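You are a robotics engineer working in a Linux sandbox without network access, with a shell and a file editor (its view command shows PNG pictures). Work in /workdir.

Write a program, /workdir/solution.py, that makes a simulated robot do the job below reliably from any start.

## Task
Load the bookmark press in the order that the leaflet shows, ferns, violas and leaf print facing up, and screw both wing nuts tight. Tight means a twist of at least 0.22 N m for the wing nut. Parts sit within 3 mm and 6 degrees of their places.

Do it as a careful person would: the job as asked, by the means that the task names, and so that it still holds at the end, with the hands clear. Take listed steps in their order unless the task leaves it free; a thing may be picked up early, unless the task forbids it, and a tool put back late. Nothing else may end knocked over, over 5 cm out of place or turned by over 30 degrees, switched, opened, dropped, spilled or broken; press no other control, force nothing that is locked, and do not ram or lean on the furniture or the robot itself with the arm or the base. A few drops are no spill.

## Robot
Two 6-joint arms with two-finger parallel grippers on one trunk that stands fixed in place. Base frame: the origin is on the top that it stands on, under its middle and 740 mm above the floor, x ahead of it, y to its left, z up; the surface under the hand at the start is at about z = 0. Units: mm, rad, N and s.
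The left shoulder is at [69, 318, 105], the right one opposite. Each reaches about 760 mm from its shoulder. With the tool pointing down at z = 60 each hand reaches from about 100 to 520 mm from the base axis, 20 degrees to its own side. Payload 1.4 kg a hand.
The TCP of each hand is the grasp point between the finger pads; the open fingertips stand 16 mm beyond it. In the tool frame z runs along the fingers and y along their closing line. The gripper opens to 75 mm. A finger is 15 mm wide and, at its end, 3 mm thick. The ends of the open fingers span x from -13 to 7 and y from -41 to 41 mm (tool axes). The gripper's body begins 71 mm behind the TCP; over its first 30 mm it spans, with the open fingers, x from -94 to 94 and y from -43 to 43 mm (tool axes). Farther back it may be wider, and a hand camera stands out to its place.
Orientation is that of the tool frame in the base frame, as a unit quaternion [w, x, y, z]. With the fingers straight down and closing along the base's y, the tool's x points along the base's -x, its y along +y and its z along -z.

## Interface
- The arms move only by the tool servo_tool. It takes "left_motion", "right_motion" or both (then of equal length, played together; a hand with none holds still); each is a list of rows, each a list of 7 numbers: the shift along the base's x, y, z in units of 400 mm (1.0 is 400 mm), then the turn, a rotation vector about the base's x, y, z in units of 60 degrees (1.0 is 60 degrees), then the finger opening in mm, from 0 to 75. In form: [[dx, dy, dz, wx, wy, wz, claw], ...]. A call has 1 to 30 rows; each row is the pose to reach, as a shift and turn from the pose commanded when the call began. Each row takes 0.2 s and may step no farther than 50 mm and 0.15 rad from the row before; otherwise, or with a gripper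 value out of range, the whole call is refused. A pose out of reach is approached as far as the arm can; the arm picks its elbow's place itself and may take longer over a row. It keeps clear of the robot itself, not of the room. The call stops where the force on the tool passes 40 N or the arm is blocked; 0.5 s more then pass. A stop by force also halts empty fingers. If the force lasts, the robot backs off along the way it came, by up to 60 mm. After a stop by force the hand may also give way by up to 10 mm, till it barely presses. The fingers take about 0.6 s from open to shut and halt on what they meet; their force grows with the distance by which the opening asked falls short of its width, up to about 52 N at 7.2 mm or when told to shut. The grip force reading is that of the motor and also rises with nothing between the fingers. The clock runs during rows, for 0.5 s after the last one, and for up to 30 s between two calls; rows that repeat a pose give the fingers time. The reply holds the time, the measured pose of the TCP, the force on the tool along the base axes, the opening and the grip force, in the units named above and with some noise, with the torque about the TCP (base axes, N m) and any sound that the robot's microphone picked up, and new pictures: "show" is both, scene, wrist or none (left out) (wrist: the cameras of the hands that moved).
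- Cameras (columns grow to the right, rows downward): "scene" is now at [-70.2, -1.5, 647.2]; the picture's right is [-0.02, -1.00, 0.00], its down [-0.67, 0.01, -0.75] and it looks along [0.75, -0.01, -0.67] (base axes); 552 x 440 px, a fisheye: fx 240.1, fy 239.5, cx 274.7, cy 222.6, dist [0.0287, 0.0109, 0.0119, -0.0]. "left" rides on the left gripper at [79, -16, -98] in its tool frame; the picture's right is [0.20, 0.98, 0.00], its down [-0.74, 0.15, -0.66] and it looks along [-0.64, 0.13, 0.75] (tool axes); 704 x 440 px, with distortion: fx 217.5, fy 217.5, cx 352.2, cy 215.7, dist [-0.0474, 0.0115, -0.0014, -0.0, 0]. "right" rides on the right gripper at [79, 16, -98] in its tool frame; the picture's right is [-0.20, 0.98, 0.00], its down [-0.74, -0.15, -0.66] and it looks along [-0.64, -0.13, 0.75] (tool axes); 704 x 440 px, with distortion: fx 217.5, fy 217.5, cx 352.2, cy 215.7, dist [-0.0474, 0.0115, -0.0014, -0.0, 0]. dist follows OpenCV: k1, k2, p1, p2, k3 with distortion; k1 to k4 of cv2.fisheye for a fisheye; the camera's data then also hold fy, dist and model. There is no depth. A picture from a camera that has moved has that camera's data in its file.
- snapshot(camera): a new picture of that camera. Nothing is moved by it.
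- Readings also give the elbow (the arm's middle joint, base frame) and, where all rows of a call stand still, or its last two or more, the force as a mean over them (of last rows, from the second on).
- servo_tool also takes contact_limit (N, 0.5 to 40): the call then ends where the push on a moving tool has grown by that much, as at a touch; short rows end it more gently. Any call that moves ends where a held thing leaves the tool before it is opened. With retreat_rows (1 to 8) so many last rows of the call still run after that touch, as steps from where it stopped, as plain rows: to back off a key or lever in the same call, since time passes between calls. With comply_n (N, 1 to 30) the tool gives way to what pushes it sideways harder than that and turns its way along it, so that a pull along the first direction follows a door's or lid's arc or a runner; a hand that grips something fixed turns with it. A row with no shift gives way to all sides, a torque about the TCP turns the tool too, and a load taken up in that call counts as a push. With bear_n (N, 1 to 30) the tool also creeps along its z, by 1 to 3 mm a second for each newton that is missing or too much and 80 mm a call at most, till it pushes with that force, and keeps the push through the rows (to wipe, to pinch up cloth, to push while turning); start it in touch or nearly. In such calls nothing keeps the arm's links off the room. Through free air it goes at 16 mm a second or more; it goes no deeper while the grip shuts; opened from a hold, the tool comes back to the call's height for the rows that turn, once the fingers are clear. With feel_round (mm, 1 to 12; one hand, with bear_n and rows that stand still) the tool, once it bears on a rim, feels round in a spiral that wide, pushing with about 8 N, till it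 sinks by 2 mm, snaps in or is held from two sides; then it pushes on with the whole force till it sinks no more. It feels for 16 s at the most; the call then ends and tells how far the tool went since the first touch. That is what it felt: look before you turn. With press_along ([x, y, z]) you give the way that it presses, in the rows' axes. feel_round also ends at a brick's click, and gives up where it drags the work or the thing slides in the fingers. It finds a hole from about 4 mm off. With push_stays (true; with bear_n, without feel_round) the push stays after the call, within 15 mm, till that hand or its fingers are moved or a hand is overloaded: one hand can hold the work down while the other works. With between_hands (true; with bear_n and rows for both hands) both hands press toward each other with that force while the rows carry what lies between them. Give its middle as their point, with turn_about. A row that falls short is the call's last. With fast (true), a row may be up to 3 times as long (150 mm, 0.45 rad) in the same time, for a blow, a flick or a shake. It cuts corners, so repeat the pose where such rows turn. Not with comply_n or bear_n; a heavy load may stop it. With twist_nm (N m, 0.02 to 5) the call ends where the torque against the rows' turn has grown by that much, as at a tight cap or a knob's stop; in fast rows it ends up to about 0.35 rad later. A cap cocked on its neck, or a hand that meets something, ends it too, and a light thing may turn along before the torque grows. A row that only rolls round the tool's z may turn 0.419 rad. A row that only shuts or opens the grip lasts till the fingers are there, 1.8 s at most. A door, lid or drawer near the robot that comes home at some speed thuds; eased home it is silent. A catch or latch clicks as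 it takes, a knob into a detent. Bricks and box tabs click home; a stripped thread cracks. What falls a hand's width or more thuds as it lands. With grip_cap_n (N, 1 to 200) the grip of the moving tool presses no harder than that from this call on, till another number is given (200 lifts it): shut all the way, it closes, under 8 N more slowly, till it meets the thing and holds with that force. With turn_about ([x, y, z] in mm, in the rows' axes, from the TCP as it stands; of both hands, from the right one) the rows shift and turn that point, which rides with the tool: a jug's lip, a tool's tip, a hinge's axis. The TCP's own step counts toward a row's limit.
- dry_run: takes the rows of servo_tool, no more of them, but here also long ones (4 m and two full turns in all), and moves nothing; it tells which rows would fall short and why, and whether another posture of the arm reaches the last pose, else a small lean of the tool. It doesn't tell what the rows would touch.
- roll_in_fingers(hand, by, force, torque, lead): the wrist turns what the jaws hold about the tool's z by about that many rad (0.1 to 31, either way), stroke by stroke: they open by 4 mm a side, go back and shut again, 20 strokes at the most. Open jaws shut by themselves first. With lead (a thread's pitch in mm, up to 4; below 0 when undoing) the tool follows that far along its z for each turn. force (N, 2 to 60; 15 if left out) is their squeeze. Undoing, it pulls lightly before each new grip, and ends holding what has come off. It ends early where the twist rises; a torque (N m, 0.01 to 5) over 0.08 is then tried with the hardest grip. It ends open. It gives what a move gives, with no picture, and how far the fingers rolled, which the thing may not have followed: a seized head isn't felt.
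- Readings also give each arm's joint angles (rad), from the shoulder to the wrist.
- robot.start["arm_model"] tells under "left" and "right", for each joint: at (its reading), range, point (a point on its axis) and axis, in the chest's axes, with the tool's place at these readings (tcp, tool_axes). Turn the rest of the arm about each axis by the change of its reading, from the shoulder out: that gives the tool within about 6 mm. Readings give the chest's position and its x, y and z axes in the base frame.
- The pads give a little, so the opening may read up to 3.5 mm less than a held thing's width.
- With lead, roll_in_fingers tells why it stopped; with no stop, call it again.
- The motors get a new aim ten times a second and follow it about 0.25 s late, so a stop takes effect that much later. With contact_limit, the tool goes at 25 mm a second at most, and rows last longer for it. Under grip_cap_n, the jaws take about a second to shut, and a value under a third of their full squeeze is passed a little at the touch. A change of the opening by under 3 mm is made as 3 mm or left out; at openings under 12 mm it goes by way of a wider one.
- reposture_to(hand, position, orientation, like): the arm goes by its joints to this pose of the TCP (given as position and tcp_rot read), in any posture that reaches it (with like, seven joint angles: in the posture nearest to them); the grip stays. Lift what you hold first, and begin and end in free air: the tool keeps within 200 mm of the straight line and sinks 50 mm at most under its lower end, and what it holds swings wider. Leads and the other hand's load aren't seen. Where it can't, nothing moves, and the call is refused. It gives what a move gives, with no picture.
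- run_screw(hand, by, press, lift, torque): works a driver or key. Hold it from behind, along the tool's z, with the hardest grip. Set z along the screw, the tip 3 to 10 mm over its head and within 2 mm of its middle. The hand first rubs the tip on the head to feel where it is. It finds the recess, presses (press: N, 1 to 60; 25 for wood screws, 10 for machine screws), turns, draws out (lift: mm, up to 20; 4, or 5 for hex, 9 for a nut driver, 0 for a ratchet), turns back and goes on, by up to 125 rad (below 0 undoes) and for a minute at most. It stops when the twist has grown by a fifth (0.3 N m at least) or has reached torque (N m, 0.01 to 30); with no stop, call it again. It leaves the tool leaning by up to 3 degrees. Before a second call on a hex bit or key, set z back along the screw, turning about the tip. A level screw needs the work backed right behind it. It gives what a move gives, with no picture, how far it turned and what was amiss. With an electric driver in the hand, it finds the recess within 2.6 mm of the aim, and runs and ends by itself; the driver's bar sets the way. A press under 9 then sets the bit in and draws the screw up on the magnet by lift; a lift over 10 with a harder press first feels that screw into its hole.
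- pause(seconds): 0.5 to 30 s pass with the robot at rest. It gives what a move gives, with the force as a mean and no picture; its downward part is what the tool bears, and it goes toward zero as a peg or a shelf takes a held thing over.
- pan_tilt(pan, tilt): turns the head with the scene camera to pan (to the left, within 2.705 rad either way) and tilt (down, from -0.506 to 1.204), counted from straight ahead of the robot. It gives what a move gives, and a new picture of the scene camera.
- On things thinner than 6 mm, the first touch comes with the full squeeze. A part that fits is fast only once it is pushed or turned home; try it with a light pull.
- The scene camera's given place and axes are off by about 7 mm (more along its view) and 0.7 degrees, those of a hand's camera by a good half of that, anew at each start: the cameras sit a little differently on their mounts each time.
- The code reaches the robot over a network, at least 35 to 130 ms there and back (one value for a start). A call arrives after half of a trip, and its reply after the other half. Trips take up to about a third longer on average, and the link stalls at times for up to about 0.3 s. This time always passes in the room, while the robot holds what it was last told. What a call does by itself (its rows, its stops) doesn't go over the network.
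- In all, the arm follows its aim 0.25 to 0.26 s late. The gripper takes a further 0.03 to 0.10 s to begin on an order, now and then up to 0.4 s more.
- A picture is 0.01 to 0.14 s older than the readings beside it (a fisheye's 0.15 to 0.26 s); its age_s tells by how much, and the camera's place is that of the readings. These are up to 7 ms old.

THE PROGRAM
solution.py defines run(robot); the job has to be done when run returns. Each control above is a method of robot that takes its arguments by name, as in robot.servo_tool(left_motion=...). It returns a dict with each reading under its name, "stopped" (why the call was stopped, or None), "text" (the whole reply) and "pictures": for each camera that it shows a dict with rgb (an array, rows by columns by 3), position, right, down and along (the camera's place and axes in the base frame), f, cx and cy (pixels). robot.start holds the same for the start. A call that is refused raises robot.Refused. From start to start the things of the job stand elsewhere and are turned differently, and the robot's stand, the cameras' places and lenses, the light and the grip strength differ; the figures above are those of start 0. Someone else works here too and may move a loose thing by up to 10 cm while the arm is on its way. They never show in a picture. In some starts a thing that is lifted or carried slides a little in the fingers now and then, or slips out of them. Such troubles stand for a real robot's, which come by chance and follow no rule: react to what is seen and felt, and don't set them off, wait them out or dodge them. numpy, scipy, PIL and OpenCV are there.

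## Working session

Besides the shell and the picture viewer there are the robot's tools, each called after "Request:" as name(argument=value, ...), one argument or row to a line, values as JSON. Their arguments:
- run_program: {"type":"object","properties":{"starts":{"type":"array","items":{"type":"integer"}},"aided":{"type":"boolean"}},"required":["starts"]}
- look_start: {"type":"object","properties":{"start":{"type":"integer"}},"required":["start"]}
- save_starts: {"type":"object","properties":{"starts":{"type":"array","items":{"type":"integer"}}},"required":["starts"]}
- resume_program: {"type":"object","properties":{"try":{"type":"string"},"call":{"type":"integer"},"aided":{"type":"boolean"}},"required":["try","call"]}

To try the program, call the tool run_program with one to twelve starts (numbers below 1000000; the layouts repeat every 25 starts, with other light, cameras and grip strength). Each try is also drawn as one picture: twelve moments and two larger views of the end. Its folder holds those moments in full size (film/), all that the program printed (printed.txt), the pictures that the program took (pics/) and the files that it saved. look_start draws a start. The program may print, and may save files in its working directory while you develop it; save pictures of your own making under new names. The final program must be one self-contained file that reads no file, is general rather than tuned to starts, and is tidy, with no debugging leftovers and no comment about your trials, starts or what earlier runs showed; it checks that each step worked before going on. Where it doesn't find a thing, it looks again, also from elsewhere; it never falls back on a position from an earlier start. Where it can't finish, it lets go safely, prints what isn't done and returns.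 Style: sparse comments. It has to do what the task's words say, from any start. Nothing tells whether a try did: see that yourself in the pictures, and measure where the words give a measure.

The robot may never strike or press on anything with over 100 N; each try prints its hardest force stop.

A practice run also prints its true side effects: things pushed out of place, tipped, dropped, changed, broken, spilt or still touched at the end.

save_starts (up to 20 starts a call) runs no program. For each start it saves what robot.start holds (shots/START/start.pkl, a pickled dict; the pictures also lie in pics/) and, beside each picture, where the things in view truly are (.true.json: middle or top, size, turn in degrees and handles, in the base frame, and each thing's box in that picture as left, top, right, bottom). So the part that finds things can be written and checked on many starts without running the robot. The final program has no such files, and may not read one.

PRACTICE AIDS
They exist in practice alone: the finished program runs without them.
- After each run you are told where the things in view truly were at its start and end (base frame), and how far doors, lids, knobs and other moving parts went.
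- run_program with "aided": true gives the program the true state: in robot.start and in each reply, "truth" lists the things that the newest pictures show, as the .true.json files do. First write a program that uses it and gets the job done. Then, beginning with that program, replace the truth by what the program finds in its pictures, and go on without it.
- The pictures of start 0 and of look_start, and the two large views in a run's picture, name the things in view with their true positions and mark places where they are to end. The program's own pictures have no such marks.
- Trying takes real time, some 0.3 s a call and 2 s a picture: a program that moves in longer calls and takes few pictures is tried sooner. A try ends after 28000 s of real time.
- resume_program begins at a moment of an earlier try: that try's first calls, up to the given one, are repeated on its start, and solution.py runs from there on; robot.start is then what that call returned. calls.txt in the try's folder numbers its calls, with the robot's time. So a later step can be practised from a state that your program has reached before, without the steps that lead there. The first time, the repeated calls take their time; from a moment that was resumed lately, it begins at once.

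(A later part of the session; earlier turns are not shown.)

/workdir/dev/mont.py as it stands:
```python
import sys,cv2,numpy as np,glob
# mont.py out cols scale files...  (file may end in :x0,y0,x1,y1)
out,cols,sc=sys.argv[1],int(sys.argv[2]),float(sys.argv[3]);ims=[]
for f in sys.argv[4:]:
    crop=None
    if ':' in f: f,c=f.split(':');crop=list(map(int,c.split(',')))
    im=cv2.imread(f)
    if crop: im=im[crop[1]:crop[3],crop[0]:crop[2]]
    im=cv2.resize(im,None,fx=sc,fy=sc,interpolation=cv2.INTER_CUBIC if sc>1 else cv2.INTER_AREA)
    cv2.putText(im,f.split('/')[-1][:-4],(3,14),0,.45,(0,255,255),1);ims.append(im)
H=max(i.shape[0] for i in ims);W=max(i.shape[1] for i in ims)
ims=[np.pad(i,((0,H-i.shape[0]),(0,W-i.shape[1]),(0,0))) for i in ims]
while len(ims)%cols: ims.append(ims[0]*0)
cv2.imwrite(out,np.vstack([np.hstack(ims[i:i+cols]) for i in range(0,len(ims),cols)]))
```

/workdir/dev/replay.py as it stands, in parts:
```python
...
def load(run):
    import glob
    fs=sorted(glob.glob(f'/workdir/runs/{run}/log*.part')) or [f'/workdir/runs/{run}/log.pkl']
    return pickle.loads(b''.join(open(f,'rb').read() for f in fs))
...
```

Request:
resume_program(
  try="024_start2",
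  call=336,
  aided=true,
)

```text
start 2: the program crashed; ended at 562 s after 53 calls; force stops 0; side effects: none; picture: runs/025_start2/film.png
truly, at the start (base frame, mm): bookmark press base middle [189.0, -216.0, 29.0], turned 103.0 degrees; fern blotter middle [245.0, 45.0, 18.0], turned 3.0 degrees; corrugated spacer middle [305.0, -417.0, 18.0], turned 32.0 degrees; viola blotter middle [248.0, -34.0, 18.0], turned 3.0 degrees; corrugated spacer middle [241.0, 125.0, 18.0], turned 3.0 degrees; press top board middle [348.0, -485.0, 22.0], turned 32.0 degrees; wide washer middle [316.0, -207.0, 19.0], turned -74.0 degrees; wide washer middle [328.0, -249.0, 19.0], turned -74.0 degrees; wing nut middle [447.0, -134.0, 9.0], turned -113.0 degrees; wing nut middle [459.0, -214.0, 9.0], turned -142.0 degrees; wing nut board middle [322.0, -228.0, 10.0], turned -74.0 degrees; press board rest middle [326.0, -451.0, 8.0], turned -58.0 degrees; leaflet middle [613.0, -171.0, 133.0], turned -90.0 degrees; yard pothos middle [687.0, 405.0, 87.0], turned -95.0 degrees; blotter rest middle [245.0, 45.0, 8.0], turned -87.0 degrees
truly, at the end (base frame, mm): bookmark press base middle [212.0, -215.0, 29.0], turned 140.0 degrees; fern blotter middle [245.0, 45.0, 18.0], turned 3.0 degrees; corrugated spacer middle [305.0, -417.0, 18.0], turned 32.0 degrees; viola blotter middle [248.0, -34.0, 18.0], turned 3.0 degrees; corrugated spacer middle [241.0, 125.0, 18.0], turned 3.0 degrees; press top board middle [348.0, -485.0, 22.0], turned 32.0 degrees; wide washer middle [336.0, -193.0, 19.0], turned -65.0 degrees; wide washer middle [358.0, -232.0, 19.0], turned -79.0 degrees; wing nut middle [447.0, -134.0, 9.0], turned -113.0 degrees; wing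 nut middle [150.0, -161.0, 58.0], turned 71.0 degrees; wing nut board middle [346.0, -214.0, 10.0], turned -61.0 degrees; blotter rest middle [245.0, 45.0, 8.0], turned -87.0 degrees; press board rest middle [326.0, -451.0, 8.0], turned -58.0 degrees; yard pothos middle [687.0, 405.0, 87.0], turned -95.0 degrees; leaflet middle [613.0, -171.0, 133.0], turned -90.0 degrees
right [ 1.1  -0.13  2.17  1.11  1.58 -0.94]
-70 b97 z48.0 t0
33 37 29 29 18 14 | [ 0. -2. 24.] [0.03 0.  ] 37.8 lag 1.5 -71 b97 z48.0 t0
-3 32 16 16 18 16 | [-0. -1. 15.] [-0.04 -0.08] 14.0 lag 1.7 -57 b130 z48.0 t0
20 19 23 16 23 18 | [-1. -1. 14.] [ 0.1  -0.13] 14.0 lag 1.6 -65 b127 z48.0 t0
30 23 23 22 10 7 | [-2. -1. 11.] [-0.05 -0.15] 0.8 lag 1.0 -70 b134 z48.0 t0
10 15 10 20 13 17 | [-2.  1. 10.] [-0.15 -0.15] 1.1 lag 1.5 -70 b134 z48.0 t0
10 14 13 11 10 15 | [-0.  1. 11.] [-0.13 -0.14] 1.1 lag 1.1 -70 b134 z48.0 t0
#53 TROUBLE the right arm was stopped: stopped in row 1 (right hand): the held thing left the tool; the commanded pose is now the measured one run/_logged_run/run/run/<module>
cpu 1 MB 107
Traceback (most recent call last):
  File "solution.py", line 2230, in run
    try: _run(rec)
         ~~~~^^^^^
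  File "solution.py", line 2204, in run
    a += 2 * DEG; ok = h.run([cmd(a, F)], rest=0); ts.append(round(h.torque[2] * 100))
                       ~~~~~^^^^^^^^^^^^^^^^^^^^^
  File "solution.py", line 2113, in _logged_run
    q0, a0 = s.q.copy(), s.aim.copy(); r = _hand_run(s, path, *a, **k); NOTES['moves'].append((s.name, q0, a0, np.array(path), s.q.copy(), r, bool(s.held))); return r
                                           ~~~~~~~~~^^^^^^^^^^^^^^^^^^
  File "solution.py", line 804, in run
    raise Trouble(f"the {self.name} arm was stopped: {reply['stopped'] or 'out of reach'}")
<run_path>.Trouble: the right arm was stopped: stopped in row 1 (right hand): the held thing left the tool; the commanded pose is now the measured one
```

```bash
cd /workdir && ls runs/025_start2/pics runs/024_start2/pics | tr '\n' ' '; tail -32 runs/024_start2/trace.txt; python3 dev/mont.py a.png 2 3 $(ls runs/025_start2/pics/*right.png | head -4 | sed 's/$/:270,130,500,290/')
```

```text
runs/024_start2/pics: 000_left.json 000_left.png 000_right.json 000_right.png 000_scene.json 000_scene.png 001_scene.json 001_scene.png 002_scene.json 002_scene.png 006_scene.json 006_scene.png 007_scene.json 007_scene.png 011_scene.json 011_scene.png 012_scene.json 012_scene.png 016_scene.json 016_scene.png 017_scene.json 017_scene.png 021_scene.json 021_scene.png 022_scene.json 022_scene.png 023_right.json 023_right.png 026_right.json 026_right.png 028_right.json 028_right.png 031_right.json 031_right.png 035_right.json 035_right.png 038_right.json 038_right.png 041_right.json 041_right.png 044_right.json 044_right.png 046_right.json 046_right.png 049_right.json 049_right.png 052_right.json 052_right.png 054_right.json 054_right.png 057_right.json 057_right.png 060_right.json 060_right.png 069_right.json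 069_right.png 071_right.json 071_right.png 079_right.json 079_right.png 083_right.json 083_right.png 092_right.json 092_right.png 097_right.json 097_right.png 105_right.json 105_right.png 107_right.json 107_right.png 116_right.json 116_right.png 121_right.json 121_right.png 127_right.json 127_right.png 134_right.json 134_right.png 146_right.json 146_right.png 157_right.json 157_right.png 168_right.json 168_right.png 179_right.json 179_right.png 190_right.json 190_right.png 201_right.json 201_right.png 212_right.json 212_right.png 223_right.json 223_right.png 270_right.json 270_right.png 317_right.json 317_right.png 363_right.json 363_right.png  runs/025_start2/pics: 377_right.json 377_right.png 378_left.json 378_left.png 379_right.json 379_right.png 388_right.json 388_right.png 395_right.json 395_right.png 403_right.json 403_right.png 410_right.json 410_right.png 417_right.json 417_right.png 424_right.json 424_right.png #122   nut 53.37 -0.24 0.57/0.39/0.7 [0.2 -0.0 -0.1 -0.0 0.0 -0.1] T54/0
#129 stroke 53.37 180.56 0.80
#132   see base True 0.56/0.39/0.6  
#132   nut 52.85 0.72 0.56/0.39/0.6 [0.1 0.3 -0.0 -0.0 0.0 0.0] T53/0
#139 stroke 52.85 181.52 0.31
#142   see base True 0.57/0.39/1.0  
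#142   nut 52.26 -0.63 0.57/0.39/1.0 [0.0 0.5 -0.0 -0.0 0.0 -0.1] T53/0
#149 stroke 52.26 179.68 0.87
#152   see base True 0.55/0.39/0.5  
#152   nut 51.52 0.58 0.55/0.39/0.5 [0.6 -0.4 -0.0 -0.0 -0.0 -0.0] T52/0
#159 stroke 51.52 181.45 0.35
#162   see base True 0.54/0.39/0.4  
#162   nut 51.30 0.46 0.54/0.39/0.4 [0.2 -0.6 -0.0 0.0 0.0 -0.3] T52/0
#169 stroke 51.30 180.81 0.83
#172   see base True 0.54/0.39/0.8  
#172   nut 50.24 0.93 0.54/0.39/0.8 [0.1 -0.0 -0.1 -0.0 0.0 -0.1] T51/0
#179 stroke 50.24 181.76 0.44
#182   see base True 0.54/0.39/0.7  
#182   nut 50.04 0.18 0.54/0.39/0.7 [0.2 -0.5 0.0 0.0 -0.0 -0.1] T50/0
#189 stroke 50.04 180.61 0.74
#192   see base True 0.55/0.39/0.5  
#192   nut 49.48 -0.06 0.55/0.39/0.5 [-0.0 0.3 -0.0 -0.0 0.0 0.1] T50/0
#234 stroke 49.48 180.69 0.34 7 7 5 7 7 6 5 7 3 3 2 6 7 8 1 5 5 4 6 8 10 8 2 3 6 4 6 6 3 2 5 8 7 3 2 5 5
#237   see base True 0.55/0.39/0.8  
#237   nut 48.77 0.75 0.55/0.39/0.8 [0.6 -0.6 -0.0 0.0 -0.0 -0.3] T49/0
#279 stroke 48.77 181.09 0.70 8 5 5 4 9 6 4 2 8 5 8 8 7 3 3 8 6 7 7 6 7 3 6 6 7 6 3 6 9 3 8 7 3 5 1 7 7
#282   see base True 0.56/0.39/0.7  
#282   nut 48.27 0.49 0.56/0.39/0.7 [-0.1 0.6 0.0 0.0 -0.0 0.1] T48/0
#324 stroke 48.27 181.19 1.97 8 10 10 8 5 6 7 6 9 7 6 3 6 6 5 5 5 6 5 7 4 6 3 3 7 0 6 6 7 0 6 10 14 20 24 28 21
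#327   see base True 0.55/0.39/1.0  
#327   nut 47.66 0.61 0.55/0.39/1.0 [-0.5 1.7 -0.0 -0.0 0.0 0.0] T48/0
#336 stroke 47.66 182.58 166.09 28 42 41 45
```

View /workdir/a.png

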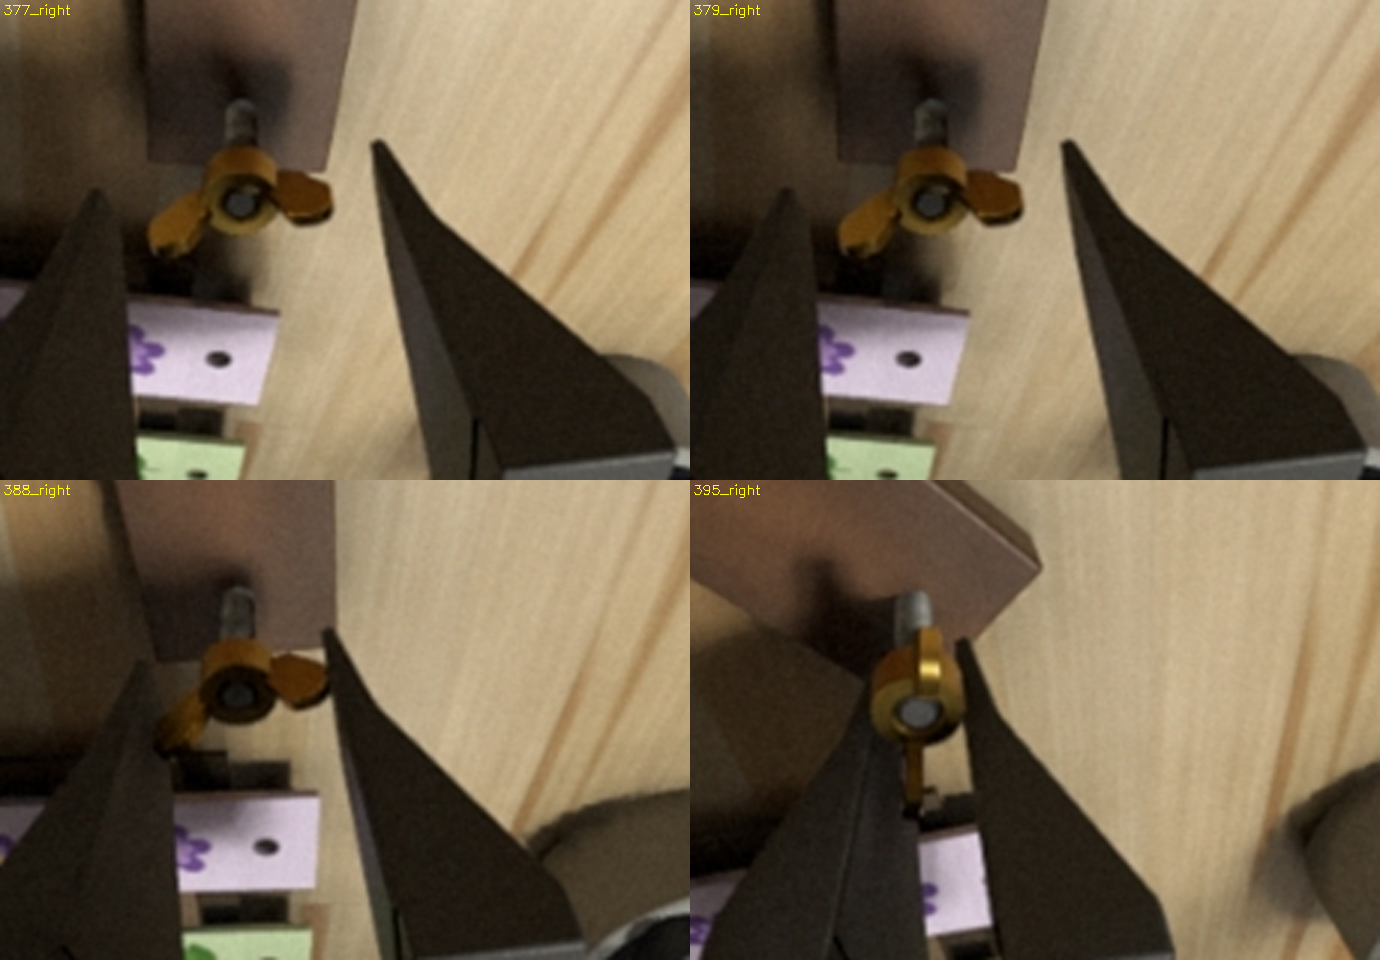

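```bash
cd /workdir/dev && cat > t18.py <<'EOF'
from replay import *
np.set_printoptions(precision=2, suppress=True, linewidth=170)
log,notes=load('024_start2')
for i,(n,a,r) in enumerate(log):
    if r.get('truth') and i>60:
        print(i,[(t['name'][:8],t['yaw'],t['centre']) for t in r['truth'] if t['name'] in('bookmark press base',) or t['name']=='wing nut' and t['centre'][2]>40])
for i in range(314,337):
    n,a,r=log[i]
    if n=='servo_tool': print(i,r['right_position'],r['right_ft_force'],r['right_wrist_torque'],r['right_finger_gap'],r['right_grasp_force'],r['right_joint angles'][-1])
EOF
python3 t18.py
```

```text
61 [('bookmark', 109.0, [207.0, -216.0, 29.0])]
62 [('bookmark', 109.0, [207.0, -216.0, 29.0])]
63 [('bookmark', 109.0, [207.0, -216.0, 29.0])]
64 [('bookmark', 109.0, [207.0, -216.0, 29.0])]
65 [('bookmark', 109.0, [207.0, -216.0, 29.0])]
66 [('bookmark', 109.0, [207.0, -216.0, 29.0])]
67 [('bookmark', 109.0, [207.0, -216.0, 29.0])]
68 [('bookmark', 109.0, [207.0, -216.0, 29.0])]
69 [('bookmark', 109.0, [207.0, -216.0, 29.0])]
70 [('bookmark', 109.0, [207.0, -216.0, 29.0])]
71 [('bookmark', 109.0, [207.0, -216.0, 29.0])]
72 [('bookmark', 109.0, [207.0, -216.0, 29.0])]
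73 [('bookmark', 109.0, [207.0, -216.0, 29.0])]
74 [('bookmark', 109.0, [207.0, -216.0, 29.0]), ('wing nut', -142.0, [459.0, -214.0, 48.0])]
75 [('bookmark', 109.0, [207.0, -216.0, 29.0]), ('wing nut', -142.0, [459.0, -214.0, 48.0])]
76 [('bookmark', 109.0, [207.0, -216.0, 29.0]), ('wing nut', -156.0, [276.0, -347.0, 103.0])]
77 [('bookmark', 109.0, [207.0, -216.0, 29.0]), ('wing nut', -168.0, [210.0, -356.0, 76.0])]
78 [('bookmark', 109.0, [207.0, -216.0, 29.0]), ('wing nut', 176.0, [177.0, -362.0, 55.0])]
79 [('bookmark', 109.0, [207.0, -216.0, 29.0]), ('wing nut', 176.0, [177.0, -362.0, 55.0])]
80 [('bookmark', 109.0, [207.0, -216.0, 29.0])]
81 [('bookmark', 109.0, [207.0, -216.0, 29.0])]
82 [('bookmark', 109.0, [207.0, -216.0, 29.0])]
83 [('bookmark', 109.0, [207.0, -216.0, 29.0])]
84 [('bookmark', 109.0, [207.0, -216.0, 29.0])]
85 [('bookmark', 109.0, [207.0, -216.0, 29.0])]
86 [('bookmark', 109.0, [207.0, -216.0, 29.0])]
87 [('bookmark', 109.0, [207.0, -216.0, 29.0])]
88 [('bookmark', 109.0, [207.0, -216.0, 29.0])]
89 [('bookmark', 109.0, [207.0, -216.0, 29.0])]
90 [('bookmark', 109.0, [207.0, -216.0, 29.0])]
91 [('bookmark', 109.0, [207.0, -216.0, 29.0])]
92 [('bookmark', 109.0, [207.0, -216.0, 29.0])]
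93 [('bookmark', 109.0, [207.0, -216.0, 29.0])]
94 [('bookmark', 109.0, [207.0, -216.0, 29.0])]
95 [('bookmark', 109.0, [207.0, -216.0, 29.0]), ('wing nut', 175.0, [175.0, -361.0, 55.0])]
96 [('bookmark', 109.0, [207.0, -216.0, 29.0]), ('wing nut', 175.0, [175.0, -361.0, 55.0])]
97 [('bookmark', 109.0, [207.0, -216.0, 29.0]), ('wing nut', -140.0, [208.0, -329.0, 107.0])]
98 [('bookmark', 109.0, [207.0, -216.0, 29.0]), ('wing nut', 30.0, [238.0, -166.0, 97.0])]
99 [('bookmark', 109.0, [207.0, -216.0, 29.0]), ('wing nut', 38.0, [236.0, -152.0, 97.0])]
100 [('bookmark', 109.0, [207.0, -216.0, 29.0]), ('wing nut', 38.0, [236.0, -152.0, 97.0])]
101 [('bookmark', 109.0, [207.0, -216.0, 29.0]), ('wing nut', 39.0, [181.0, -139.0, 77.0])]
102 [('bookmark', 109.0, [207.0, -216.0, 29.0]), ('wing nut', 39.0, [181.0, -139.0, 76.0])]
103 [('bookmark', 109.0, [207.0, -216.0, 29.0]), ('wing nut', 39.0, [179.0, -140.0, 73.0])]
104 [('bookmark', 109.0, [207.0, -216.0, 29.0]), ('wing nut', 39.0, [179.0, -140.0, 73.0])]
105 [('bookmark', 108.0, [204.0, -216.0, 29.0]), ('wing nut', 39.0, [179.0, -138.0, 66.0])]
106 [('bookmark', 108.0, [204.0, -216.0, 29.0]), ('wing nut', 39.0, [179.0, -138.0, 66.0])]
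107 [('bookmark', 108.0, [204.0, -216.0, 29.0]), ('wing nut', -131.0, [179.0, -138.0, 65.0])]
108 [('bookmark', 108.0, [203.0, -216.0, 29.0]), ('wing nut', -140.0, [179.0, -138.0, 65.0])]
109 [('bookmark', 108.0, [203.0, -216.0, 29.0]), ('wing nut', -140.0, [179.0, -138.0, 65.0])]
110 [('bookmark', 108.0, [203.0, -216.0, 29.0]), ('wing nut', -140.0, [179.0, -138.0, 65.0])]
111 [('bookmark', 108.0, [203.0, -216.0, 29.0]), ('wing nut', -140.0, [179.0, -138.0, 65.0])]
112 [('bookmark', 108.0, [203.0, -216.0, 29.0]), ('wing nut', -140.0, [179.0, -138.0, 65.0])]
113 [('bookmark', 108.0, [203.0, -216.0, 29.0]), ('wing nut', -140.0, [179.0, -138.0, 65.0])]
114 [('bookmark', 108.0, [204.0, -216.0, 29.0]), ('wing nut', -140.0, [179.0, -138.0, 65.0])]
115 [('bookmark', 107.0, [204.0, -216.0, 29.0]), ('wing nut', -140.0, [179.0, -138.0, 65.0])]
116 [('bookmark', 107.0, [204.0, -216.0, 29.0]), ('wing nut', 52.0, [179.0, -138.0, 64.0])]
117 [('bookmark', 107.0, [204.0, -216.0, 29.0]), ('wing nut', 38.0, [179.0, -138.0, 64.0])]
118 [('bookmark', 108.0, [204.0, -216.0, 29.0]), ('wing nut', 38.0, [179.0, -138.0, 64.0])]
119 [('bookmark', 108.0, [204.0, -216.0, 29.0]), ('wing nut', 38.0, [179.0, -138.0, 64.0])]
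120 [('bookmark', 108.0, [204.0, -216.0, 29.0]), ('wing nut', 38.0, [179.0, -138.0, 64.0])]
121 [('bookmark', 108.0, [204.0, -216.0, 29.0]), ('wing nut', 38.0, [179.0, -138.0, 64.0])]
122 [('bookmark', 108.0, [204.0, -216.0, 29.0]), ('wing nut', 38.0, [179.0, -138.0, 64.0])]
123 [('bookmark', 108.0, [204.0, -216.0, 29.0]), ('wing nut', 38.0, [179.0, -138.0, 64.0])]
124 [('bookmark', 108.0, [204.0, -216.0, 29.0]), ('wing nut', 38.0, [179.0, -138.0, 64.0])]
125 [('bookmark', 108.0, [203.0, -216.0, 29.0]), ('wing nut', 38.0, [179.0, -138.0, 64.0])]
126 [('bookmark', 108.0, [203.0, -216.0, 29.0]), ('wing nut', -128.0, [179.0, -138.0, 64.0])]
127 [('bookmark', 108.0, [203.0, -216.0, 29.0]), ('wing nut', -141.0, [179.0, -138.0, 64.0])]
128 [('bookmark', 108.0, [203.0, -216.0, 29.0]), ('wing nut', -141.0, [179.0, -138.0, 64.0])]
129 [('bookmark', 108.0, [203.0, -216.0, 29.0]), ('wing nut', -141.0, [179.0, -138.0, 64.0])]
130 [('bookmark', 108.0, [203.0, -216.0, 29.0]), ('wing nut', -141.0, [179.0, -138.0, 64.0])]
131 [('bookmark', 108.0, [203.0, -216.0, 29.0]), ('wing nut', -141.0, [179.0, -138.0, 64.0])]
132 [('bookmark', 108.0, [203.0, -216.0, 29.0]), ('wing nut', -141.0, [179.0, -138.0, 64.0])]
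133 [('bookmark', 108.0, [203.0, -216.0, 29.0]), ('wing nut', -141.0, [179.0, -138.0, 64.0])]
134 [('bookmark', 108.0, [204.0, -216.0, 29.0]), ('wing nut', -141.0, [179.0, -138.0, 64.0])]
135 [('bookmark', 108.0, [204.0, -216.0, 29.0]), ('wing nut', -141.0, [179.0, -138.0, 64.0])]
136 [('bookmark', 108.0, [203.0, -216.0, 29.0]), ('wing nut', 51.0, [178.0, -138.0, 63.0])]
137 [('bookmark', 108.0, [203.0, -216.0, 29.0]), ('wing nut', 38.0, [178.0, -138.0, 63.0])]
138 [('bookmark', 108.0, [203.0, -216.0, 29.0]), ('wing nut', 38.0, [178.0, -138.0, 63.0])]
139 [('bookmark', 108.0, [203.0, -216.0, 29.0]), ('wing nut', 38.0, [178.0, -138.0, 63.0])]
140 [('bookmark', 108.0, [203.0, -216.0, 29.0]), ('wing nut', 38.0, [178.0, -138.0, 63.0])]
141 [('bookmark', 108.0, [203.0, -216.0, 29.0]), ('wing nut', 38.0, [178.0, -138.0, 63.0])]
142 [('bookmark', 108.0, [203.0, -216.0, 29.0]), ('wing nut', 38.0, [178.0, -138.0, 63.0])]
143 [('bookmark', 108.0, [203.0, -216.0, 29.0]), ('wing nut', 38.0, [178.0, -138.0, 63.0])]
144 [('bookmark', 108.0, [203.0, -216.0, 29.0]), ('wing nut', 38.0, [179.0, -138.0, 63.0])]
145 [('bookmark', 108.0, [203.0, -216.0, 29.0]), ('wing nut', 38.0, [179.0, -138.0, 63.0])]
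146 [('bookmark', 108.0, [203.0, -216.0, 29.0]), ('wing nut', -128.0, [179.0, -138.0, 62.0])]
147 [('bookmark', 108.0, [203.0, -216.0, 29.0]), ('wing nut', -141.0, [179.0, -138.0, 62.0])]
148 [('bookmark', 108.0, [203.0, -216.0, 29.0]), ('wing nut', -141.0, [179.0, -138.0, 63.0])]
149 [('bookmark', 108.0, [203.0, -216.0, 29.0]), ('wing nut', -141.0, [179.0, -138.0, 62.0])]
150 [('bookmark', 108.0, [203.0, -216.0, 29.0]), ('wing nut', -141.0, [179.0, -138.0, 62.0])]
151 [('bookmark', 108.0, [203.0, -216.0, 29.0]), ('wing nut', -141.0, [179.0, -138.0, 62.0])]
152 [('bookmark', 108.0, [203.0, -216.0, 29.0]), ('wing nut', -141.0, [179.0, -138.0, 62.0])]
153 [('bookmark', 108.0, [203.0, -216.0, 29.0]), ('wing nut', -141.0, [179.0, -138.0, 62.0])]
154 [('bookmark', 107.0, [204.0, -215.0, 29.0]), ('wing nut', -141.0, [180.0, -137.0, 62.0])]
155 [('bookmark', 107.0, [204.0, -215.0, 29.0]), ('wing nut', -141.0, [180.0, -137.0, 62.0])]
156 [('bookmark', 107.0, [204.0, -215.0, 29.0]), ('wing nut', 52.0, [180.0, -137.0, 62.0])]
157 [('bookmark', 107.0, [204.0, -215.0, 29.0]), ('wing nut', 38.0, [180.0, -137.0, 62.0])]
158 [('bookmark', 107.0, [204.0, -216.0, 29.0]), ('wing nut', 38.0, [180.0, -137.0, 62.0])]
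159 [('bookmark', 107.0, [204.0, -216.0, 29.0]), ('wing nut', 38.0, [180.0, -137.0, 62.0])]
160 [('bookmark', 107.0, [204.0, -216.0, 29.0]), ('wing nut', 38.0, [180.0, -137.0, 62.0])]
161 [('bookmark', 107.0, [204.0, -216.0, 29.0]), ('wing nut', 38.0, [180.0, -137.0, 62.0])]
162 [('bookmark', 107.0, [204.0, -216.0, 29.0]), ('wing nut', 38.0, [180.0, -137.0, 62.0])]
163 [('bookmark', 107.0, [204.0, -216.0, 29.0]), ('wing nut', 38.0, [180.0, -137.0, 62.0])]
164 [('bookmark', 107.0, [204.0, -215.0, 29.0]), ('wing nut', 38.0, [180.0, -137.0, 62.0])]
165 [('bookmark', 107.0, [204.0, -215.0, 29.0]), ('wing nut', 38.0, [180.0, -137.0, 62.0])]
166 [('bookmark', 107.0, [204.0, -215.0, 29.0]), ('wing nut', -128.0, [180.0, -137.0, 61.0])]
167 [('bookmark', 107.0, [204.0, -215.0, 29.0]), ('wing nut', -141.0, [180.0, -137.0, 61.0])]
168 [('bookmark', 107.0, [204.0, -215.0, 29.0]), ('wing nut', -142.0, [180.0, -137.0, 61.0])]
169 [('bookmark', 107.0, [204.0, -215.0, 29.0]), ('wing nut', -142.0, [180.0, -137.0, 61.0])]
170 [('bookmark', 107.0, [204.0, -215.0, 29.0]), ('wing nut', -142.0, [180.0, -137.0, 61.0])]
171 [('bookmark', 107.0, [204.0, -215.0, 29.0]), ('wing nut', -142.0, [180.0, -137.0, 61.0])]
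172 [('bookmark', 107.0, [204.0, -215.0, 29.0]), ('wing nut', -142.0, [180.0, -137.0, 61.0])]
173 [('bookmark', 107.0, [204.0, -215.0, 29.0]), ('wing nut', -142.0, [180.0, -137.0, 61.0])]
174 [('bookmark', 107.0, [204.0, -215.0, 29.0]), ('wing nut', -142.0, [180.0, -137.0, 61.0])]
175 [('bookmark', 107.0, [204.0, -215.0, 29.0]), ('wing nut', -142.0, [180.0, -137.0, 61.0])]
176 [('bookmark', 107.0, [204.0, -215.0, 29.0]), ('wing nut', 51.0, [180.0, -137.0, 61.0])]
177 [('bookmark', 107.0, [204.0, -215.0, 29.0]), ('wing nut', 37.0, [180.0, -137.0, 61.0])]
178 [('bookmark', 107.0, [204.0, -215.0, 29.0]), ('wing nut', 37.0, [180.0, -137.0, 61.0])]
179 [('bookmark', 107.0, [204.0, -215.0, 29.0]), ('wing nut', 37.0, [180.0, -137.0, 61.0])]
180 [('bookmark', 107.0, [204.0, -215.0, 29.0]), ('wing nut', 37.0, [180.0, -137.0, 61.0])]
181 [('bookmark', 107.0, [204.0, -215.0, 29.0]), ('wing nut', 37.0, [180.0, -137.0, 61.0])]
182 [('bookmark', 107.0, [204.0, -215.0, 29.0]), ('wing nut', 37.0, [180.0, -137.0, 61.0])]
183 [('bookmark', 107.0, [204.0, -215.0, 29.0]), ('wing nut', 37.0, [180.0, -137.0, 61.0])]
184 [('bookmark', 107.0, [204.0, -215.0, 29.0]), ('wing nut', 37.0, [180.0, -137.0, 61.0])]
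185 [('bookmark', 107.0, [204.0, -215.0, 29.0]), ('wing nut', 37.0, [180.0, -137.0, 61.0])]
186 [('bookmark', 107.0, [204.0, -215.0, 29.0]), ('wing nut', -129.0, [180.0, -137.0, 60.0])]
187 [('bookmark', 107.0, [204.0, -215.0, 29.0]), ('wing nut', -142.0, [180.0, -137.0, 60.0])]
188 [('bookmark', 107.0, [204.0, -215.0, 29.0]), ('wing nut', -142.0, [180.0, -137.0, 60.0])]
189 [('bookmark', 107.0, [204.0, -215.0, 29.0]), ('wing nut', -142.0, [180.0, -137.0, 60.0])]
190 [('bookmark', 107.0, [204.0, -215.0, 29.0]), ('wing nut', -142.0, [180.0, -137.0, 60.0])]
191 [('bookmark', 107.0, [204.0, -215.0, 29.0]), ('wing nut', -142.0, [180.0, -137.0, 60.0])]
192 [('bookmark', 107.0, [204.0, -215.0, 29.0]), ('wing nut', -142.0, [180.0, -137.0, 60.0])]
193 [('bookmark', 107.0, [204.0, -215.0, 29.0]), ('wing nut', -142.0, [180.0, -137.0, 60.0])]
194 [('bookmark', 107.0, [205.0, -215.0, 29.0]), ('wing nut', -143.0, [181.0, -136.0, 60.0])]
195 [('bookmark', 107.0, [205.0, -215.0, 29.0]), ('wing nut', -143.0, [181.0, -136.0, 60.0])]
196 [('bookmark', 107.0, [205.0, -215.0, 29.0]), ('wing nut', -146.0, [181.0, -136.0, 60.0])]
197 [('bookmark', 107.0, [205.0, -215.0, 29.0]), ('wing nut', -152.0, [181.0, -136.0, 60.0])]
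198 [('bookmark', 107.0, [205.0, -215.0, 29.0]), ('wing nut', -156.0, [181.0, -136.0, 60.0])]
199 [('bookmark', 107.0, [205.0, -215.0, 29.0]), ('wing nut', -161.0, [181.0, -136.0, 60.0])]
200 [('bookmark', 107.0, [205.0, -215.0, 29.0]), ('wing nut', -166.0, [181.0, -136.0, 60.0])]
201 [('bookmark', 107.0, [205.0, -215.0, 29.0]), ('wing nut', -171.0, [181.0, -136.0, 60.0])]
202 [('bookmark', 107.0, [205.0, -215.0, 29.0]), ('wing nut', -176.0, [181.0, -136.0, 60.0])]
203 [('bookmark', 107.0, [205.0, -215.0, 29.0]), ('wing nut', 180.0, [181.0, -136.0, 60.0])]
204 [('bookmark', 107.0, [205.0, -215.0, 29.0]), ('wing nut', 175.0, [181.0, -136.0, 60.0])]
205 [('bookmark', 107.0, [205.0, -215.0, 29.0]), ('wing nut', 170.0, [181.0, -136.0, 60.0])]
206 [('bookmark', 107.0, [205.0, -215.0, 29.0]), ('wing nut', 165.0, [181.0, -136.0, 60.0])]
207 [('bookmark', 107.0, [205.0, -215.0, 29.0]), ('wing nut', 160.0, [181.0, -136.0, 60.0])]
208 [('bookmark', 107.0, [205.0, -215.0, 29.0]), ('wing nut', 155.0, [181.0, -136.0, 60.0])]
209 [('bookmark', 107.0, [205.0, -215.0, 29.0]), ('wing nut', 150.0, [181.0, -136.0, 60.0])]
210 [('bookmark', 107.0, [205.0, -215.0, 29.0]), ('wing nut', 145.0, [181.0, -136.0, 60.0])]
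211 [('bookmark', 107.0, [205.0, -215.0, 29.0]), ('wing nut', 141.0, [181.0, -136.0, 60.0])]
212 [('bookmark', 107.0, [205.0, -215.0, 29.0]), ('wing nut', 136.0, [181.0, -136.0, 60.0])]
213 [('bookmark', 107.0, [205.0, -215.0, 29.0]), ('wing nut', 131.0, [181.0, -136.0, 60.0])]
214 [('bookmark', 107.0, [205.0, -215.0, 29.0]), ('wing nut', 126.0, [181.0, -136.0, 60.0])]
215 [('bookmark', 107.0, [205.0, -215.0, 29.0]), ('wing nut', 121.0, [181.0, -136.0, 60.0])]
216 [('bookmark', 107.0, [205.0, -215.0, 29.0]), ('wing nut', 116.0, [181.0, -136.0, 60.0])]
217 [('bookmark', 107.0, [205.0, -215.0, 29.0]), ('wing nut', 111.0, [181.0, -136.0, 60.0])]
218 [('bookmark', 107.0, [205.0, -215.0, 29.0]), ('wing nut', 106.0, [181.0, -136.0, 60.0])]
219 [('bookmark', 107.0, [205.0, -215.0, 29.0]), ('wing nut', 102.0, [181.0, -136.0, 60.0])]
220 [('bookmark', 107.0, [205.0, -215.0, 29.0]), ('wing nut', 96.0, [181.0, -136.0, 59.0])]
221 [('bookmark', 107.0, [205.0, -215.0, 29.0]), ('wing nut', 91.0, [181.0, -136.0, 59.0])]
222 [('bookmark', 107.0, [205.0, -215.0, 29.0]), ('wing nut', 86.0, [181.0, -136.0, 59.0])]
223 [('bookmark', 107.0, [205.0, -215.0, 29.0]), ('wing nut', 82.0, [181.0, -136.0, 59.0])]
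224 [('bookmark', 107.0, [205.0, -215.0, 29.0]), ('wing nut', 77.0, [181.0, -136.0, 59.0])]
225 [('bookmark', 107.0, [205.0, -215.0, 29.0]), ('wing nut', 72.0, [181.0, -136.0, 59.0])]
226 [('bookmark', 107.0, [205.0, -215.0, 29.0]), ('wing nut', 67.0, [181.0, -136.0, 59.0])]
227 [('bookmark', 107.0, [205.0, -215.0, 29.0]), ('wing nut', 62.0, [181.0, -136.0, 59.0])]
228 [('bookmark', 107.0, [205.0, -215.0, 29.0]), ('wing nut', 57.0, [181.0, -136.0, 59.0])]
229 [('bookmark', 107.0, [205.0, -215.0, 29.0]), ('wing nut', 52.0, [181.0, -136.0, 59.0])]
230 [('bookmark', 107.0, [205.0, -215.0, 29.0]), ('wing nut', 47.0, [181.0, -136.0, 59.0])]
231 [('bookmark', 107.0, [205.0, -215.0, 29.0]), ('wing nut', 42.0, [181.0, -136.0, 59.0])]
232 [('bookmark', 107.0, [205.0, -215.0, 29.0]), ('wing nut', 37.0, [181.0, -136.0, 59.0])]
233 [('bookmark', 107.0, [205.0, -215.0, 29.0]), ('wing nut', 37.0, [181.0, -136.0, 59.0])]
234 [('bookmark', 107.0, [204.0, -215.0, 29.0]), ('wing nut', 37.0, [181.0, -136.0, 59.0])]
235 [('bookmark', 107.0, [204.0, -215.0, 29.0]), ('wing nut', 37.0, [181.0, -136.0, 59.0])]
236 [('bookmark', 107.0, [204.0, -215.0, 29.0]), ('wing nut', 37.0, [181.0, -136.0, 59.0])]
237 [('bookmark', 107.0, [204.0, -215.0, 29.0]), ('wing nut', 37.0, [181.0, -136.0, 59.0])]
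238 [('bookmark', 107.0, [204.0, -215.0, 29.0]), ('wing nut', 37.0, [181.0, -136.0, 59.0])]
239 [('bookmark', 107.0, [204.0, -215.0, 29.0]), ('wing nut', 37.0, [181.0, -136.0, 59.0])]
240 [('bookmark', 107.0, [204.0, -215.0, 29.0]), ('wing nut', 37.0, [181.0, -136.0, 59.0])]
241 [('bookmark', 107.0, [204.0, -215.0, 29.0]), ('wing nut', 34.0, [181.0, -136.0, 59.0])]
242 [('bookmark', 107.0, [204.0, -215.0, 29.0]), ('wing nut', 29.0, [181.0, -136.0, 59.0])]
243 [('bookmark', 107.0, [204.0, -215.0, 29.0]), ('wing nut', 24.0, [181.0, -136.0, 59.0])]
244 [('bookmark', 107.0, [204.0, -215.0, 29.0]), ('wing nut', 19.0, [181.0, -136.0, 59.0])]
245 [('bookmark', 107.0, [204.0, -215.0, 29.0]), ('wing nut', 14.0, [181.0, -136.0, 59.0])]
246 [('bookmark', 107.0, [204.0, -215.0, 29.0]), ('wing nut', 9.0, [181.0, -136.0, 59.0])]
247 [('bookmark', 107.0, [204.0, -215.0, 29.0]), ('wing nut', 4.0, [181.0, -136.0, 59.0])]
248 [('bookmark', 107.0, [204.0, -215.0, 29.0]), ('wing nut', -1.0, [181.0, -136.0, 59.0])]
249 [('bookmark', 107.0, [204.0, -215.0, 29.0]), ('wing nut', -5.0, [181.0, -136.0, 59.0])]
250 [('bookmark', 107.0, [204.0, -215.0, 29.0]), ('wing nut', -10.0, [181.0, -136.0, 59.0])]
251 [('bookmark', 107.0, [204.0, -215.0, 29.0]), ('wing nut', -15.0, [181.0, -136.0, 59.0])]
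252 [('bookmark', 107.0, [204.0, -215.0, 29.0]), ('wing nut', -20.0, [181.0, -136.0, 59.0])]
253 [('bookmark', 107.0, [204.0, -215.0, 29.0]), ('wing nut', -25.0, [181.0, -136.0, 59.0])]
254 [('bookmark', 107.0, [204.0, -215.0, 29.0]), ('wing nut', -30.0, [181.0, -136.0, 59.0])]
255 [('bookmark', 107.0, [204.0, -215.0, 29.0]), ('wing nut', -35.0, [181.0, -136.0, 59.0])]
256 [('bookmark', 107.0, [204.0, -215.0, 29.0]), ('wing nut', -40.0, [181.0, -136.0, 59.0])]
257 [('bookmark', 107.0, [204.0, -215.0, 29.0]), ('wing nut', -45.0, [181.0, -136.0, 59.0])]
258 [('bookmark', 107.0, [204.0, -215.0, 29.0]), ('wing nut', -49.0, [181.0, -136.0, 59.0])]
259 [('bookmark', 107.0, [204.0, -215.0, 29.0]), ('wing nut', -54.0, [181.0, -136.0, 59.0])]
260 [('bookmark', 107.0, [204.0, -215.0, 29.0]), ('wing nut', -59.0, [181.0, -136.0, 59.0])]
261 [('bookmark', 107.0, [204.0, -215.0, 29.0]), ('wing nut', -64.0, [181.0, -136.0, 59.0])]
262 [('bookmark', 107.0, [204.0, -215.0, 29.0]), ('wing nut', -69.0, [181.0, -136.0, 59.0])]
263 [('bookmark', 107.0, [204.0, -215.0, 29.0]), ('wing nut', -74.0, [181.0, -136.0, 59.0])]
264 [('bookmark', 107.0, [204.0, -215.0, 29.0]), ('wing nut', -79.0, [181.0, -136.0, 59.0])]
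265 [('bookmark', 107.0, [204.0, -215.0, 29.0]), ('wing nut', -84.0, [181.0, -136.0, 59.0])]
266 [('bookmark', 107.0, [204.0, -215.0, 29.0]), ('wing nut', -89.0, [181.0, -136.0, 59.0])]
267 [('bookmark', 107.0, [204.0, -215.0, 29.0]), ('wing nut', -93.0, [181.0, -136.0, 59.0])]
268 [('bookmark', 107.0, [204.0, -215.0, 29.0]), ('wing nut', -98.0, [181.0, -136.0, 59.0])]
269 [('bookmark', 107.0, [204.0, -215.0, 29.0]), ('wing nut', -103.0, [181.0, -136.0, 59.0])]
270 [('bookmark', 107.0, [204.0, -215.0, 29.0]), ('wing nut', -108.0, [181.0, -136.0, 59.0])]
271 [('bookmark', 107.0, [204.0, -215.0, 29.0]), ('wing nut', -113.0, [181.0, -136.0, 59.0])]
272 [('bookmark', 107.0, [204.0, -215.0, 29.0]), ('wing nut', -118.0, [181.0, -136.0, 59.0])]
273 [('bookmark', 107.0, [204.0, -215.0, 29.0]), ('wing nut', -123.0, [181.0, -136.0, 59.0])]
274 [('bookmark', 107.0, [204.0, -215.0, 29.0]), ('wing nut', -128.0, [181.0, -136.0, 59.0])]
275 [('bookmark', 107.0, [204.0, -215.0, 29.0]), ('wing nut', -132.0, [181.0, -136.0, 59.0])]
276 [('bookmark', 107.0, [204.0, -215.0, 29.0]), ('wing nut', -138.0, [181.0, -136.0, 59.0])]
277 [('bookmark', 107.0, [204.0, -215.0, 29.0]), ('wing nut', -143.0, [181.0, -136.0, 59.0])]
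278 [('bookmark', 107.0, [204.0, -215.0, 29.0]), ('wing nut', -143.0, [181.0, -136.0, 59.0])]
279 [('bookmark', 107.0, [204.0, -215.0, 29.0]), ('wing nut', -143.0, [180.0, -136.0, 59.0])]
280 [('bookmark', 107.0, [204.0, -215.0, 29.0]), ('wing nut', -143.0, [180.0, -136.0, 59.0])]
281 [('bookmark', 107.0, [204.0, -215.0, 29.0]), ('wing nut', -143.0, [180.0, -136.0, 59.0])]
282 [('bookmark', 107.0, [204.0, -215.0, 29.0]), ('wing nut', -143.0, [180.0, -136.0, 59.0])]
283 [('bookmark', 107.0, [204.0, -215.0, 29.0]), ('wing nut', -143.0, [180.0, -136.0, 59.0])]
284 [('bookmark', 107.0, [204.0, -215.0, 29.0]), ('wing nut', -143.0, [180.0, -136.0, 59.0])]
285 [('bookmark', 107.0, [204.0, -215.0, 29.0]), ('wing nut', -143.0, [180.0, -136.0, 59.0])]
286 [('bookmark', 107.0, [204.0, -215.0, 29.0]), ('wing nut', -146.0, [180.0, -136.0, 59.0])]
287 [('bookmark', 107.0, [204.0, -215.0, 29.0]), ('wing nut', -151.0, [180.0, -136.0, 59.0])]
288 [('bookmark', 107.0, [204.0, -215.0, 29.0]), ('wing nut', -156.0, [180.0, -136.0, 59.0])]
289 [('bookmark', 107.0, [204.0, -215.0, 29.0]), ('wing nut', -161.0, [180.0, -136.0, 59.0])]
290 [('bookmark', 107.0, [204.0, -215.0, 29.0]), ('wing nut', -166.0, [180.0, -136.0, 59.0])]
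291 [('bookmark', 107.0, [204.0, -215.0, 29.0]), ('wing nut', -171.0, [180.0, -136.0, 59.0])]
292 [('bookmark', 107.0, [204.0, -215.0, 29.0]), ('wing nut', -175.0, [180.0, -136.0, 59.0])]
293 [('bookmark', 107.0, [204.0, -215.0, 29.0]), ('wing nut', 179.0, [180.0, -136.0, 58.0])]
294 [('bookmark', 107.0, [204.0, -215.0, 29.0]), ('wing nut', 175.0, [180.0, -136.0, 58.0])]
295 [('bookmark', 107.0, [204.0, -215.0, 29.0]), ('wing nut', 170.0, [180.0, -136.0, 58.0])]
296 [('bookmark', 107.0, [204.0, -215.0, 29.0]), ('wing nut', 165.0, [180.0, -136.0, 58.0])]
297 [('bookmark', 107.0, [204.0, -215.0, 29.0]), ('wing nut', 160.0, [180.0, -136.0, 58.0])]
298 [('bookmark', 107.0, [204.0, -215.0, 29.0]), ('wing nut', 155.0, [180.0, -136.0, 58.0])]
299 [('bookmark', 107.0, [204.0, -215.0, 29.0]), ('wing nut', 150.0, [180.0, -136.0, 58.0])]
300 [('bookmark', 107.0, [204.0, -215.0, 29.0]), ('wing nut', 145.0, [180.0, -136.0, 58.0])]
301 [('bookmark', 107.0, [204.0, -215.0, 29.0]), ('wing nut', 140.0, [180.0, -136.0, 58.0])]
302 [('bookmark', 107.0, [204.0, -215.0, 29.0]), ('wing nut', 135.0, [180.0, -136.0, 58.0])]
303 [('bookmark', 107.0, [204.0, -215.0, 29.0]), ('wing nut', 130.0, [180.0, -136.0, 58.0])]
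304 [('bookmark', 107.0, [204.0, -215.0, 29.0]), ('wing nut', 126.0, [180.0, -136.0, 58.0])]
305 [('bookmark', 107.0, [204.0, -215.0, 29.0]), ('wing nut', 121.0, [180.0, -136.0, 58.0])]
306 [('bookmark', 107.0, [204.0, -215.0, 29.0]), ('wing nut', 116.0, [180.0, -136.0, 58.0])]
307 [('bookmark', 107.0, [204.0, -215.0, 29.0]), ('wing nut', 111.0, [180.0, -136.0, 58.0])]
308 [('bookmark', 107.0, [204.0, -215.0, 29.0]), ('wing nut', 106.0, [180.0, -136.0, 58.0])]
309 [('bookmark', 107.0, [204.0, -215.0, 29.0]), ('wing nut', 101.0, [180.0, -136.0, 58.0])]
310 [('bookmark', 107.0, [204.0, -215.0, 29.0]), ('wing nut', 96.0, [180.0, -136.0, 58.0])]
311 [('bookmark', 107.0, [204.0, -215.0, 29.0]), ('wing nut', 92.0, [180.0, -136.0, 58.0])]
312 [('bookmark', 107.0, [204.0, -215.0, 29.0]), ('wing nut', 86.0, [180.0, -136.0, 58.0])]
313 [('bookmark', 107.0, [204.0, -215.0, 29.0]), ('wing nut', 81.0, [180.0, -136.0, 58.0])]
314 [('bookmark', 107.0, [204.0, -215.0, 29.0]), ('wing nut', 77.0, [180.0, -136.0, 58.0])]
315 [('bookmark', 107.0, [204.0, -215.0, 29.0]), ('wing nut', 72.0, [180.0, -136.0, 58.0])]
316 [('bookmark', 107.0, [204.0, -215.0, 29.0]), ('wing nut', 67.0, [180.0, -136.0, 58.0])]
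317 [('bookmark', 107.0, [204.0, -215.0, 29.0]), ('wing nut', 62.0, [180.0, -136.0, 58.0])]
318 [('bookmark', 107.0, [204.0, -215.0, 29.0]), ('wing nut', 57.0, [180.0, -136.0, 58.0])]
319 [('bookmark', 107.0, [204.0, -215.0, 29.0]), ('wing nut', 53.0, [180.0, -136.0, 58.0])]
320 [('bookmark', 107.0, [204.0, -215.0, 29.0]), ('wing nut', 49.0, [180.0, -136.0, 58.0])]
321 [('bookmark', 107.0, [204.0, -215.0, 29.0]), ('wing nut', 44.0, [180.0, -136.0, 58.0])]
322 [('bookmark', 107.0, [204.0, -215.0, 29.0]), ('wing nut', 39.0, [180.0, -136.0, 58.0])]
323 [('bookmark', 107.0, [202.0, -216.0, 29.0]), ('wing nut', 39.0, [179.0, -137.0, 58.0])]
324 [('bookmark', 107.0, [202.0, -216.0, 29.0]), ('wing nut', 39.0, [179.0, -137.0, 58.0])]
325 [('bookmark', 107.0, [202.0, -216.0, 29.0]), ('wing nut', 39.0, [179.0, -137.0, 58.0])]
326 [('bookmark', 107.0, [202.0, -216.0, 29.0]), ('wing nut', 39.0, [179.0, -137.0, 58.0])]
327 [('bookmark', 107.0, [202.0, -216.0, 29.0]), ('wing nut', 39.0, [179.0, -137.0, 58.0])]
328 [('bookmark', 107.0, [202.0, -216.0, 29.0]), ('wing nut', 39.0, [179.0, -137.0, 58.0])]
329 [('bookmark', 107.0, [202.0, -216.0, 29.0]), ('wing nut', 39.0, [179.0, -137.0, 58.0])]
330 [('bookmark', 107.0, [202.0, -216.0, 29.0]), ('wing nut', 39.0, [179.0, -137.0, 58.0])]
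331 [('bookmark', 107.0, [202.0, -216.0, 29.0]), ('wing nut', 37.0, [179.0, -137.0, 58.0])]
332 [('bookmark', 105.0, [200.0, -216.0, 29.0]), ('wing nut', 35.0, [178.0, -137.0, 58.0])]
333 [('bookmark', 101.0, [193.0, -216.0, 29.0]), ('wing nut', 31.0, [177.0, -136.0, 58.0])]
334 [('bookmark', 97.0, [186.0, -216.0, 29.0]), ('wing nut', 27.0, [176.0, -134.0, 58.0])]
335 [('bookmark', 97.0, [186.0, -217.0, 29.0]), ('wing nut', 27.0, [176.0, -135.0, 58.0])]
336 [('bookmark', 97.0, [186.0, -217.0, 29.0]), ('wing nut', 27.0, [177.0, -135.0, 58.0])]
314 [181.1, -141.8, 64.0] [1.4, -1.7, 26.9] [-0.06, 0.09, 0.07] 38.4 55.1 0.92
315 [181.1, -142.3, 63.6] [-1.1, 0.9, 25.6] [-0.15, -0.01, 0.0] 38.4 55.1 0.998
316 [180.3, -142.0, 63.5] [2.2, -0.9, 25.3] [0.12, 0.06, 0.06] 38.4 55.1 1.079
317 [180.5, -142.4, 63.3] [0.3, 1.0, 24.7] [-0.05, 0.03, 0.1] 38.4 55.2 1.155
318 [180.2, -142.4, 63.1] [-0.2, 1.2, 24.8] [0.04, 0.07, 0.14] 38.4 55.1 1.232
319 [180.2, -142.3, 63.0] [-1.0, -0.1, 24.6] [0.12, -0.03, 0.2] 38.4 54.8 1.309
320 [179.9, -142.0, 62.4] [-1.9, -1.3, 24.0] [0.25, -0.09, 0.24] 38.4 54.8 1.379
321 [179.5, -142.1, 62.1] [-0.4, 2.6, 24.9] [-0.08, 0.01, 0.28] 38.4 55.2 1.461
322 [179.2, -142.4, 61.9] [0.5, 1.4, 23.5] [0.07, -0.02, 0.21] 38.4 54.4 1.548
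323 [178.4, -139.9, 67.0] [-2.5, -1.4, 0.4] [0.14, 0.03, 0.05] 38.4 54.7 1.541
324 [179.4, -139.8, 67.1] [-1.1, 0.3, 0.2] [-0.01, -0.03, -0.02] 58.5 0.0 1.543
325 [187.1, -136.0, 69.9] [-0.1, 0.0, 0.1] [-0.01, -0.03, -0.04] 58.5 0.0 -1.066
326 [186.9, -135.8, 69.9] [0.2, 2.5, 1.9] [-0.02, 0.03, -0.03] 58.5 0.0 -1.189
328 [185.3, -136.4, 69.8] [1.3, 1.8, 0.6] [0.05, 0.0, -0.05] 58.5 0.0 -1.194
329 [185.1, -136.7, 69.9] [-0.3, 0.4, -0.4] [0.03, -0.01, -0.04] 38.4 54.9 -1.196
330 [182.0, -137.9, 65.8] [1.5, 0.7, 24.3] [-0.07, -0.02, 0.03] 38.4 55.1 -1.196
331 [182.6, -137.5, 66.1] [0.8, -2.5, 26.0] [0.12, 0.05, 0.28] 38.4 55.4 -1.15
332 [183.2, -136.8, 66.2] [-1.3, -1.7, 25.4] [0.09, -0.15, 0.42] 38.4 55.3 -1.091
333 [182.7, -135.8, 65.9] [-1.5, -1.1, 26.4] [0.09, -0.09, 0.41] 38.4 54.7 -1.011
334 [181.1, -134.6, 65.1] [-2.1, -0.7, 25.9] [0.14, -0.09, 0.45] 38.4 54.8 -0.935
335 [182.7, -135.2, 68.4] [1.3, 1.4, -0.4] [0.06, 0.06, 0.04] 38.4 54.4 -0.941
336 [183.4, -136.3, 68.5] [0.4, 0.1, -0.7] [0.03, 0.0, -0.01] 58.2 0.1 -0.937
```

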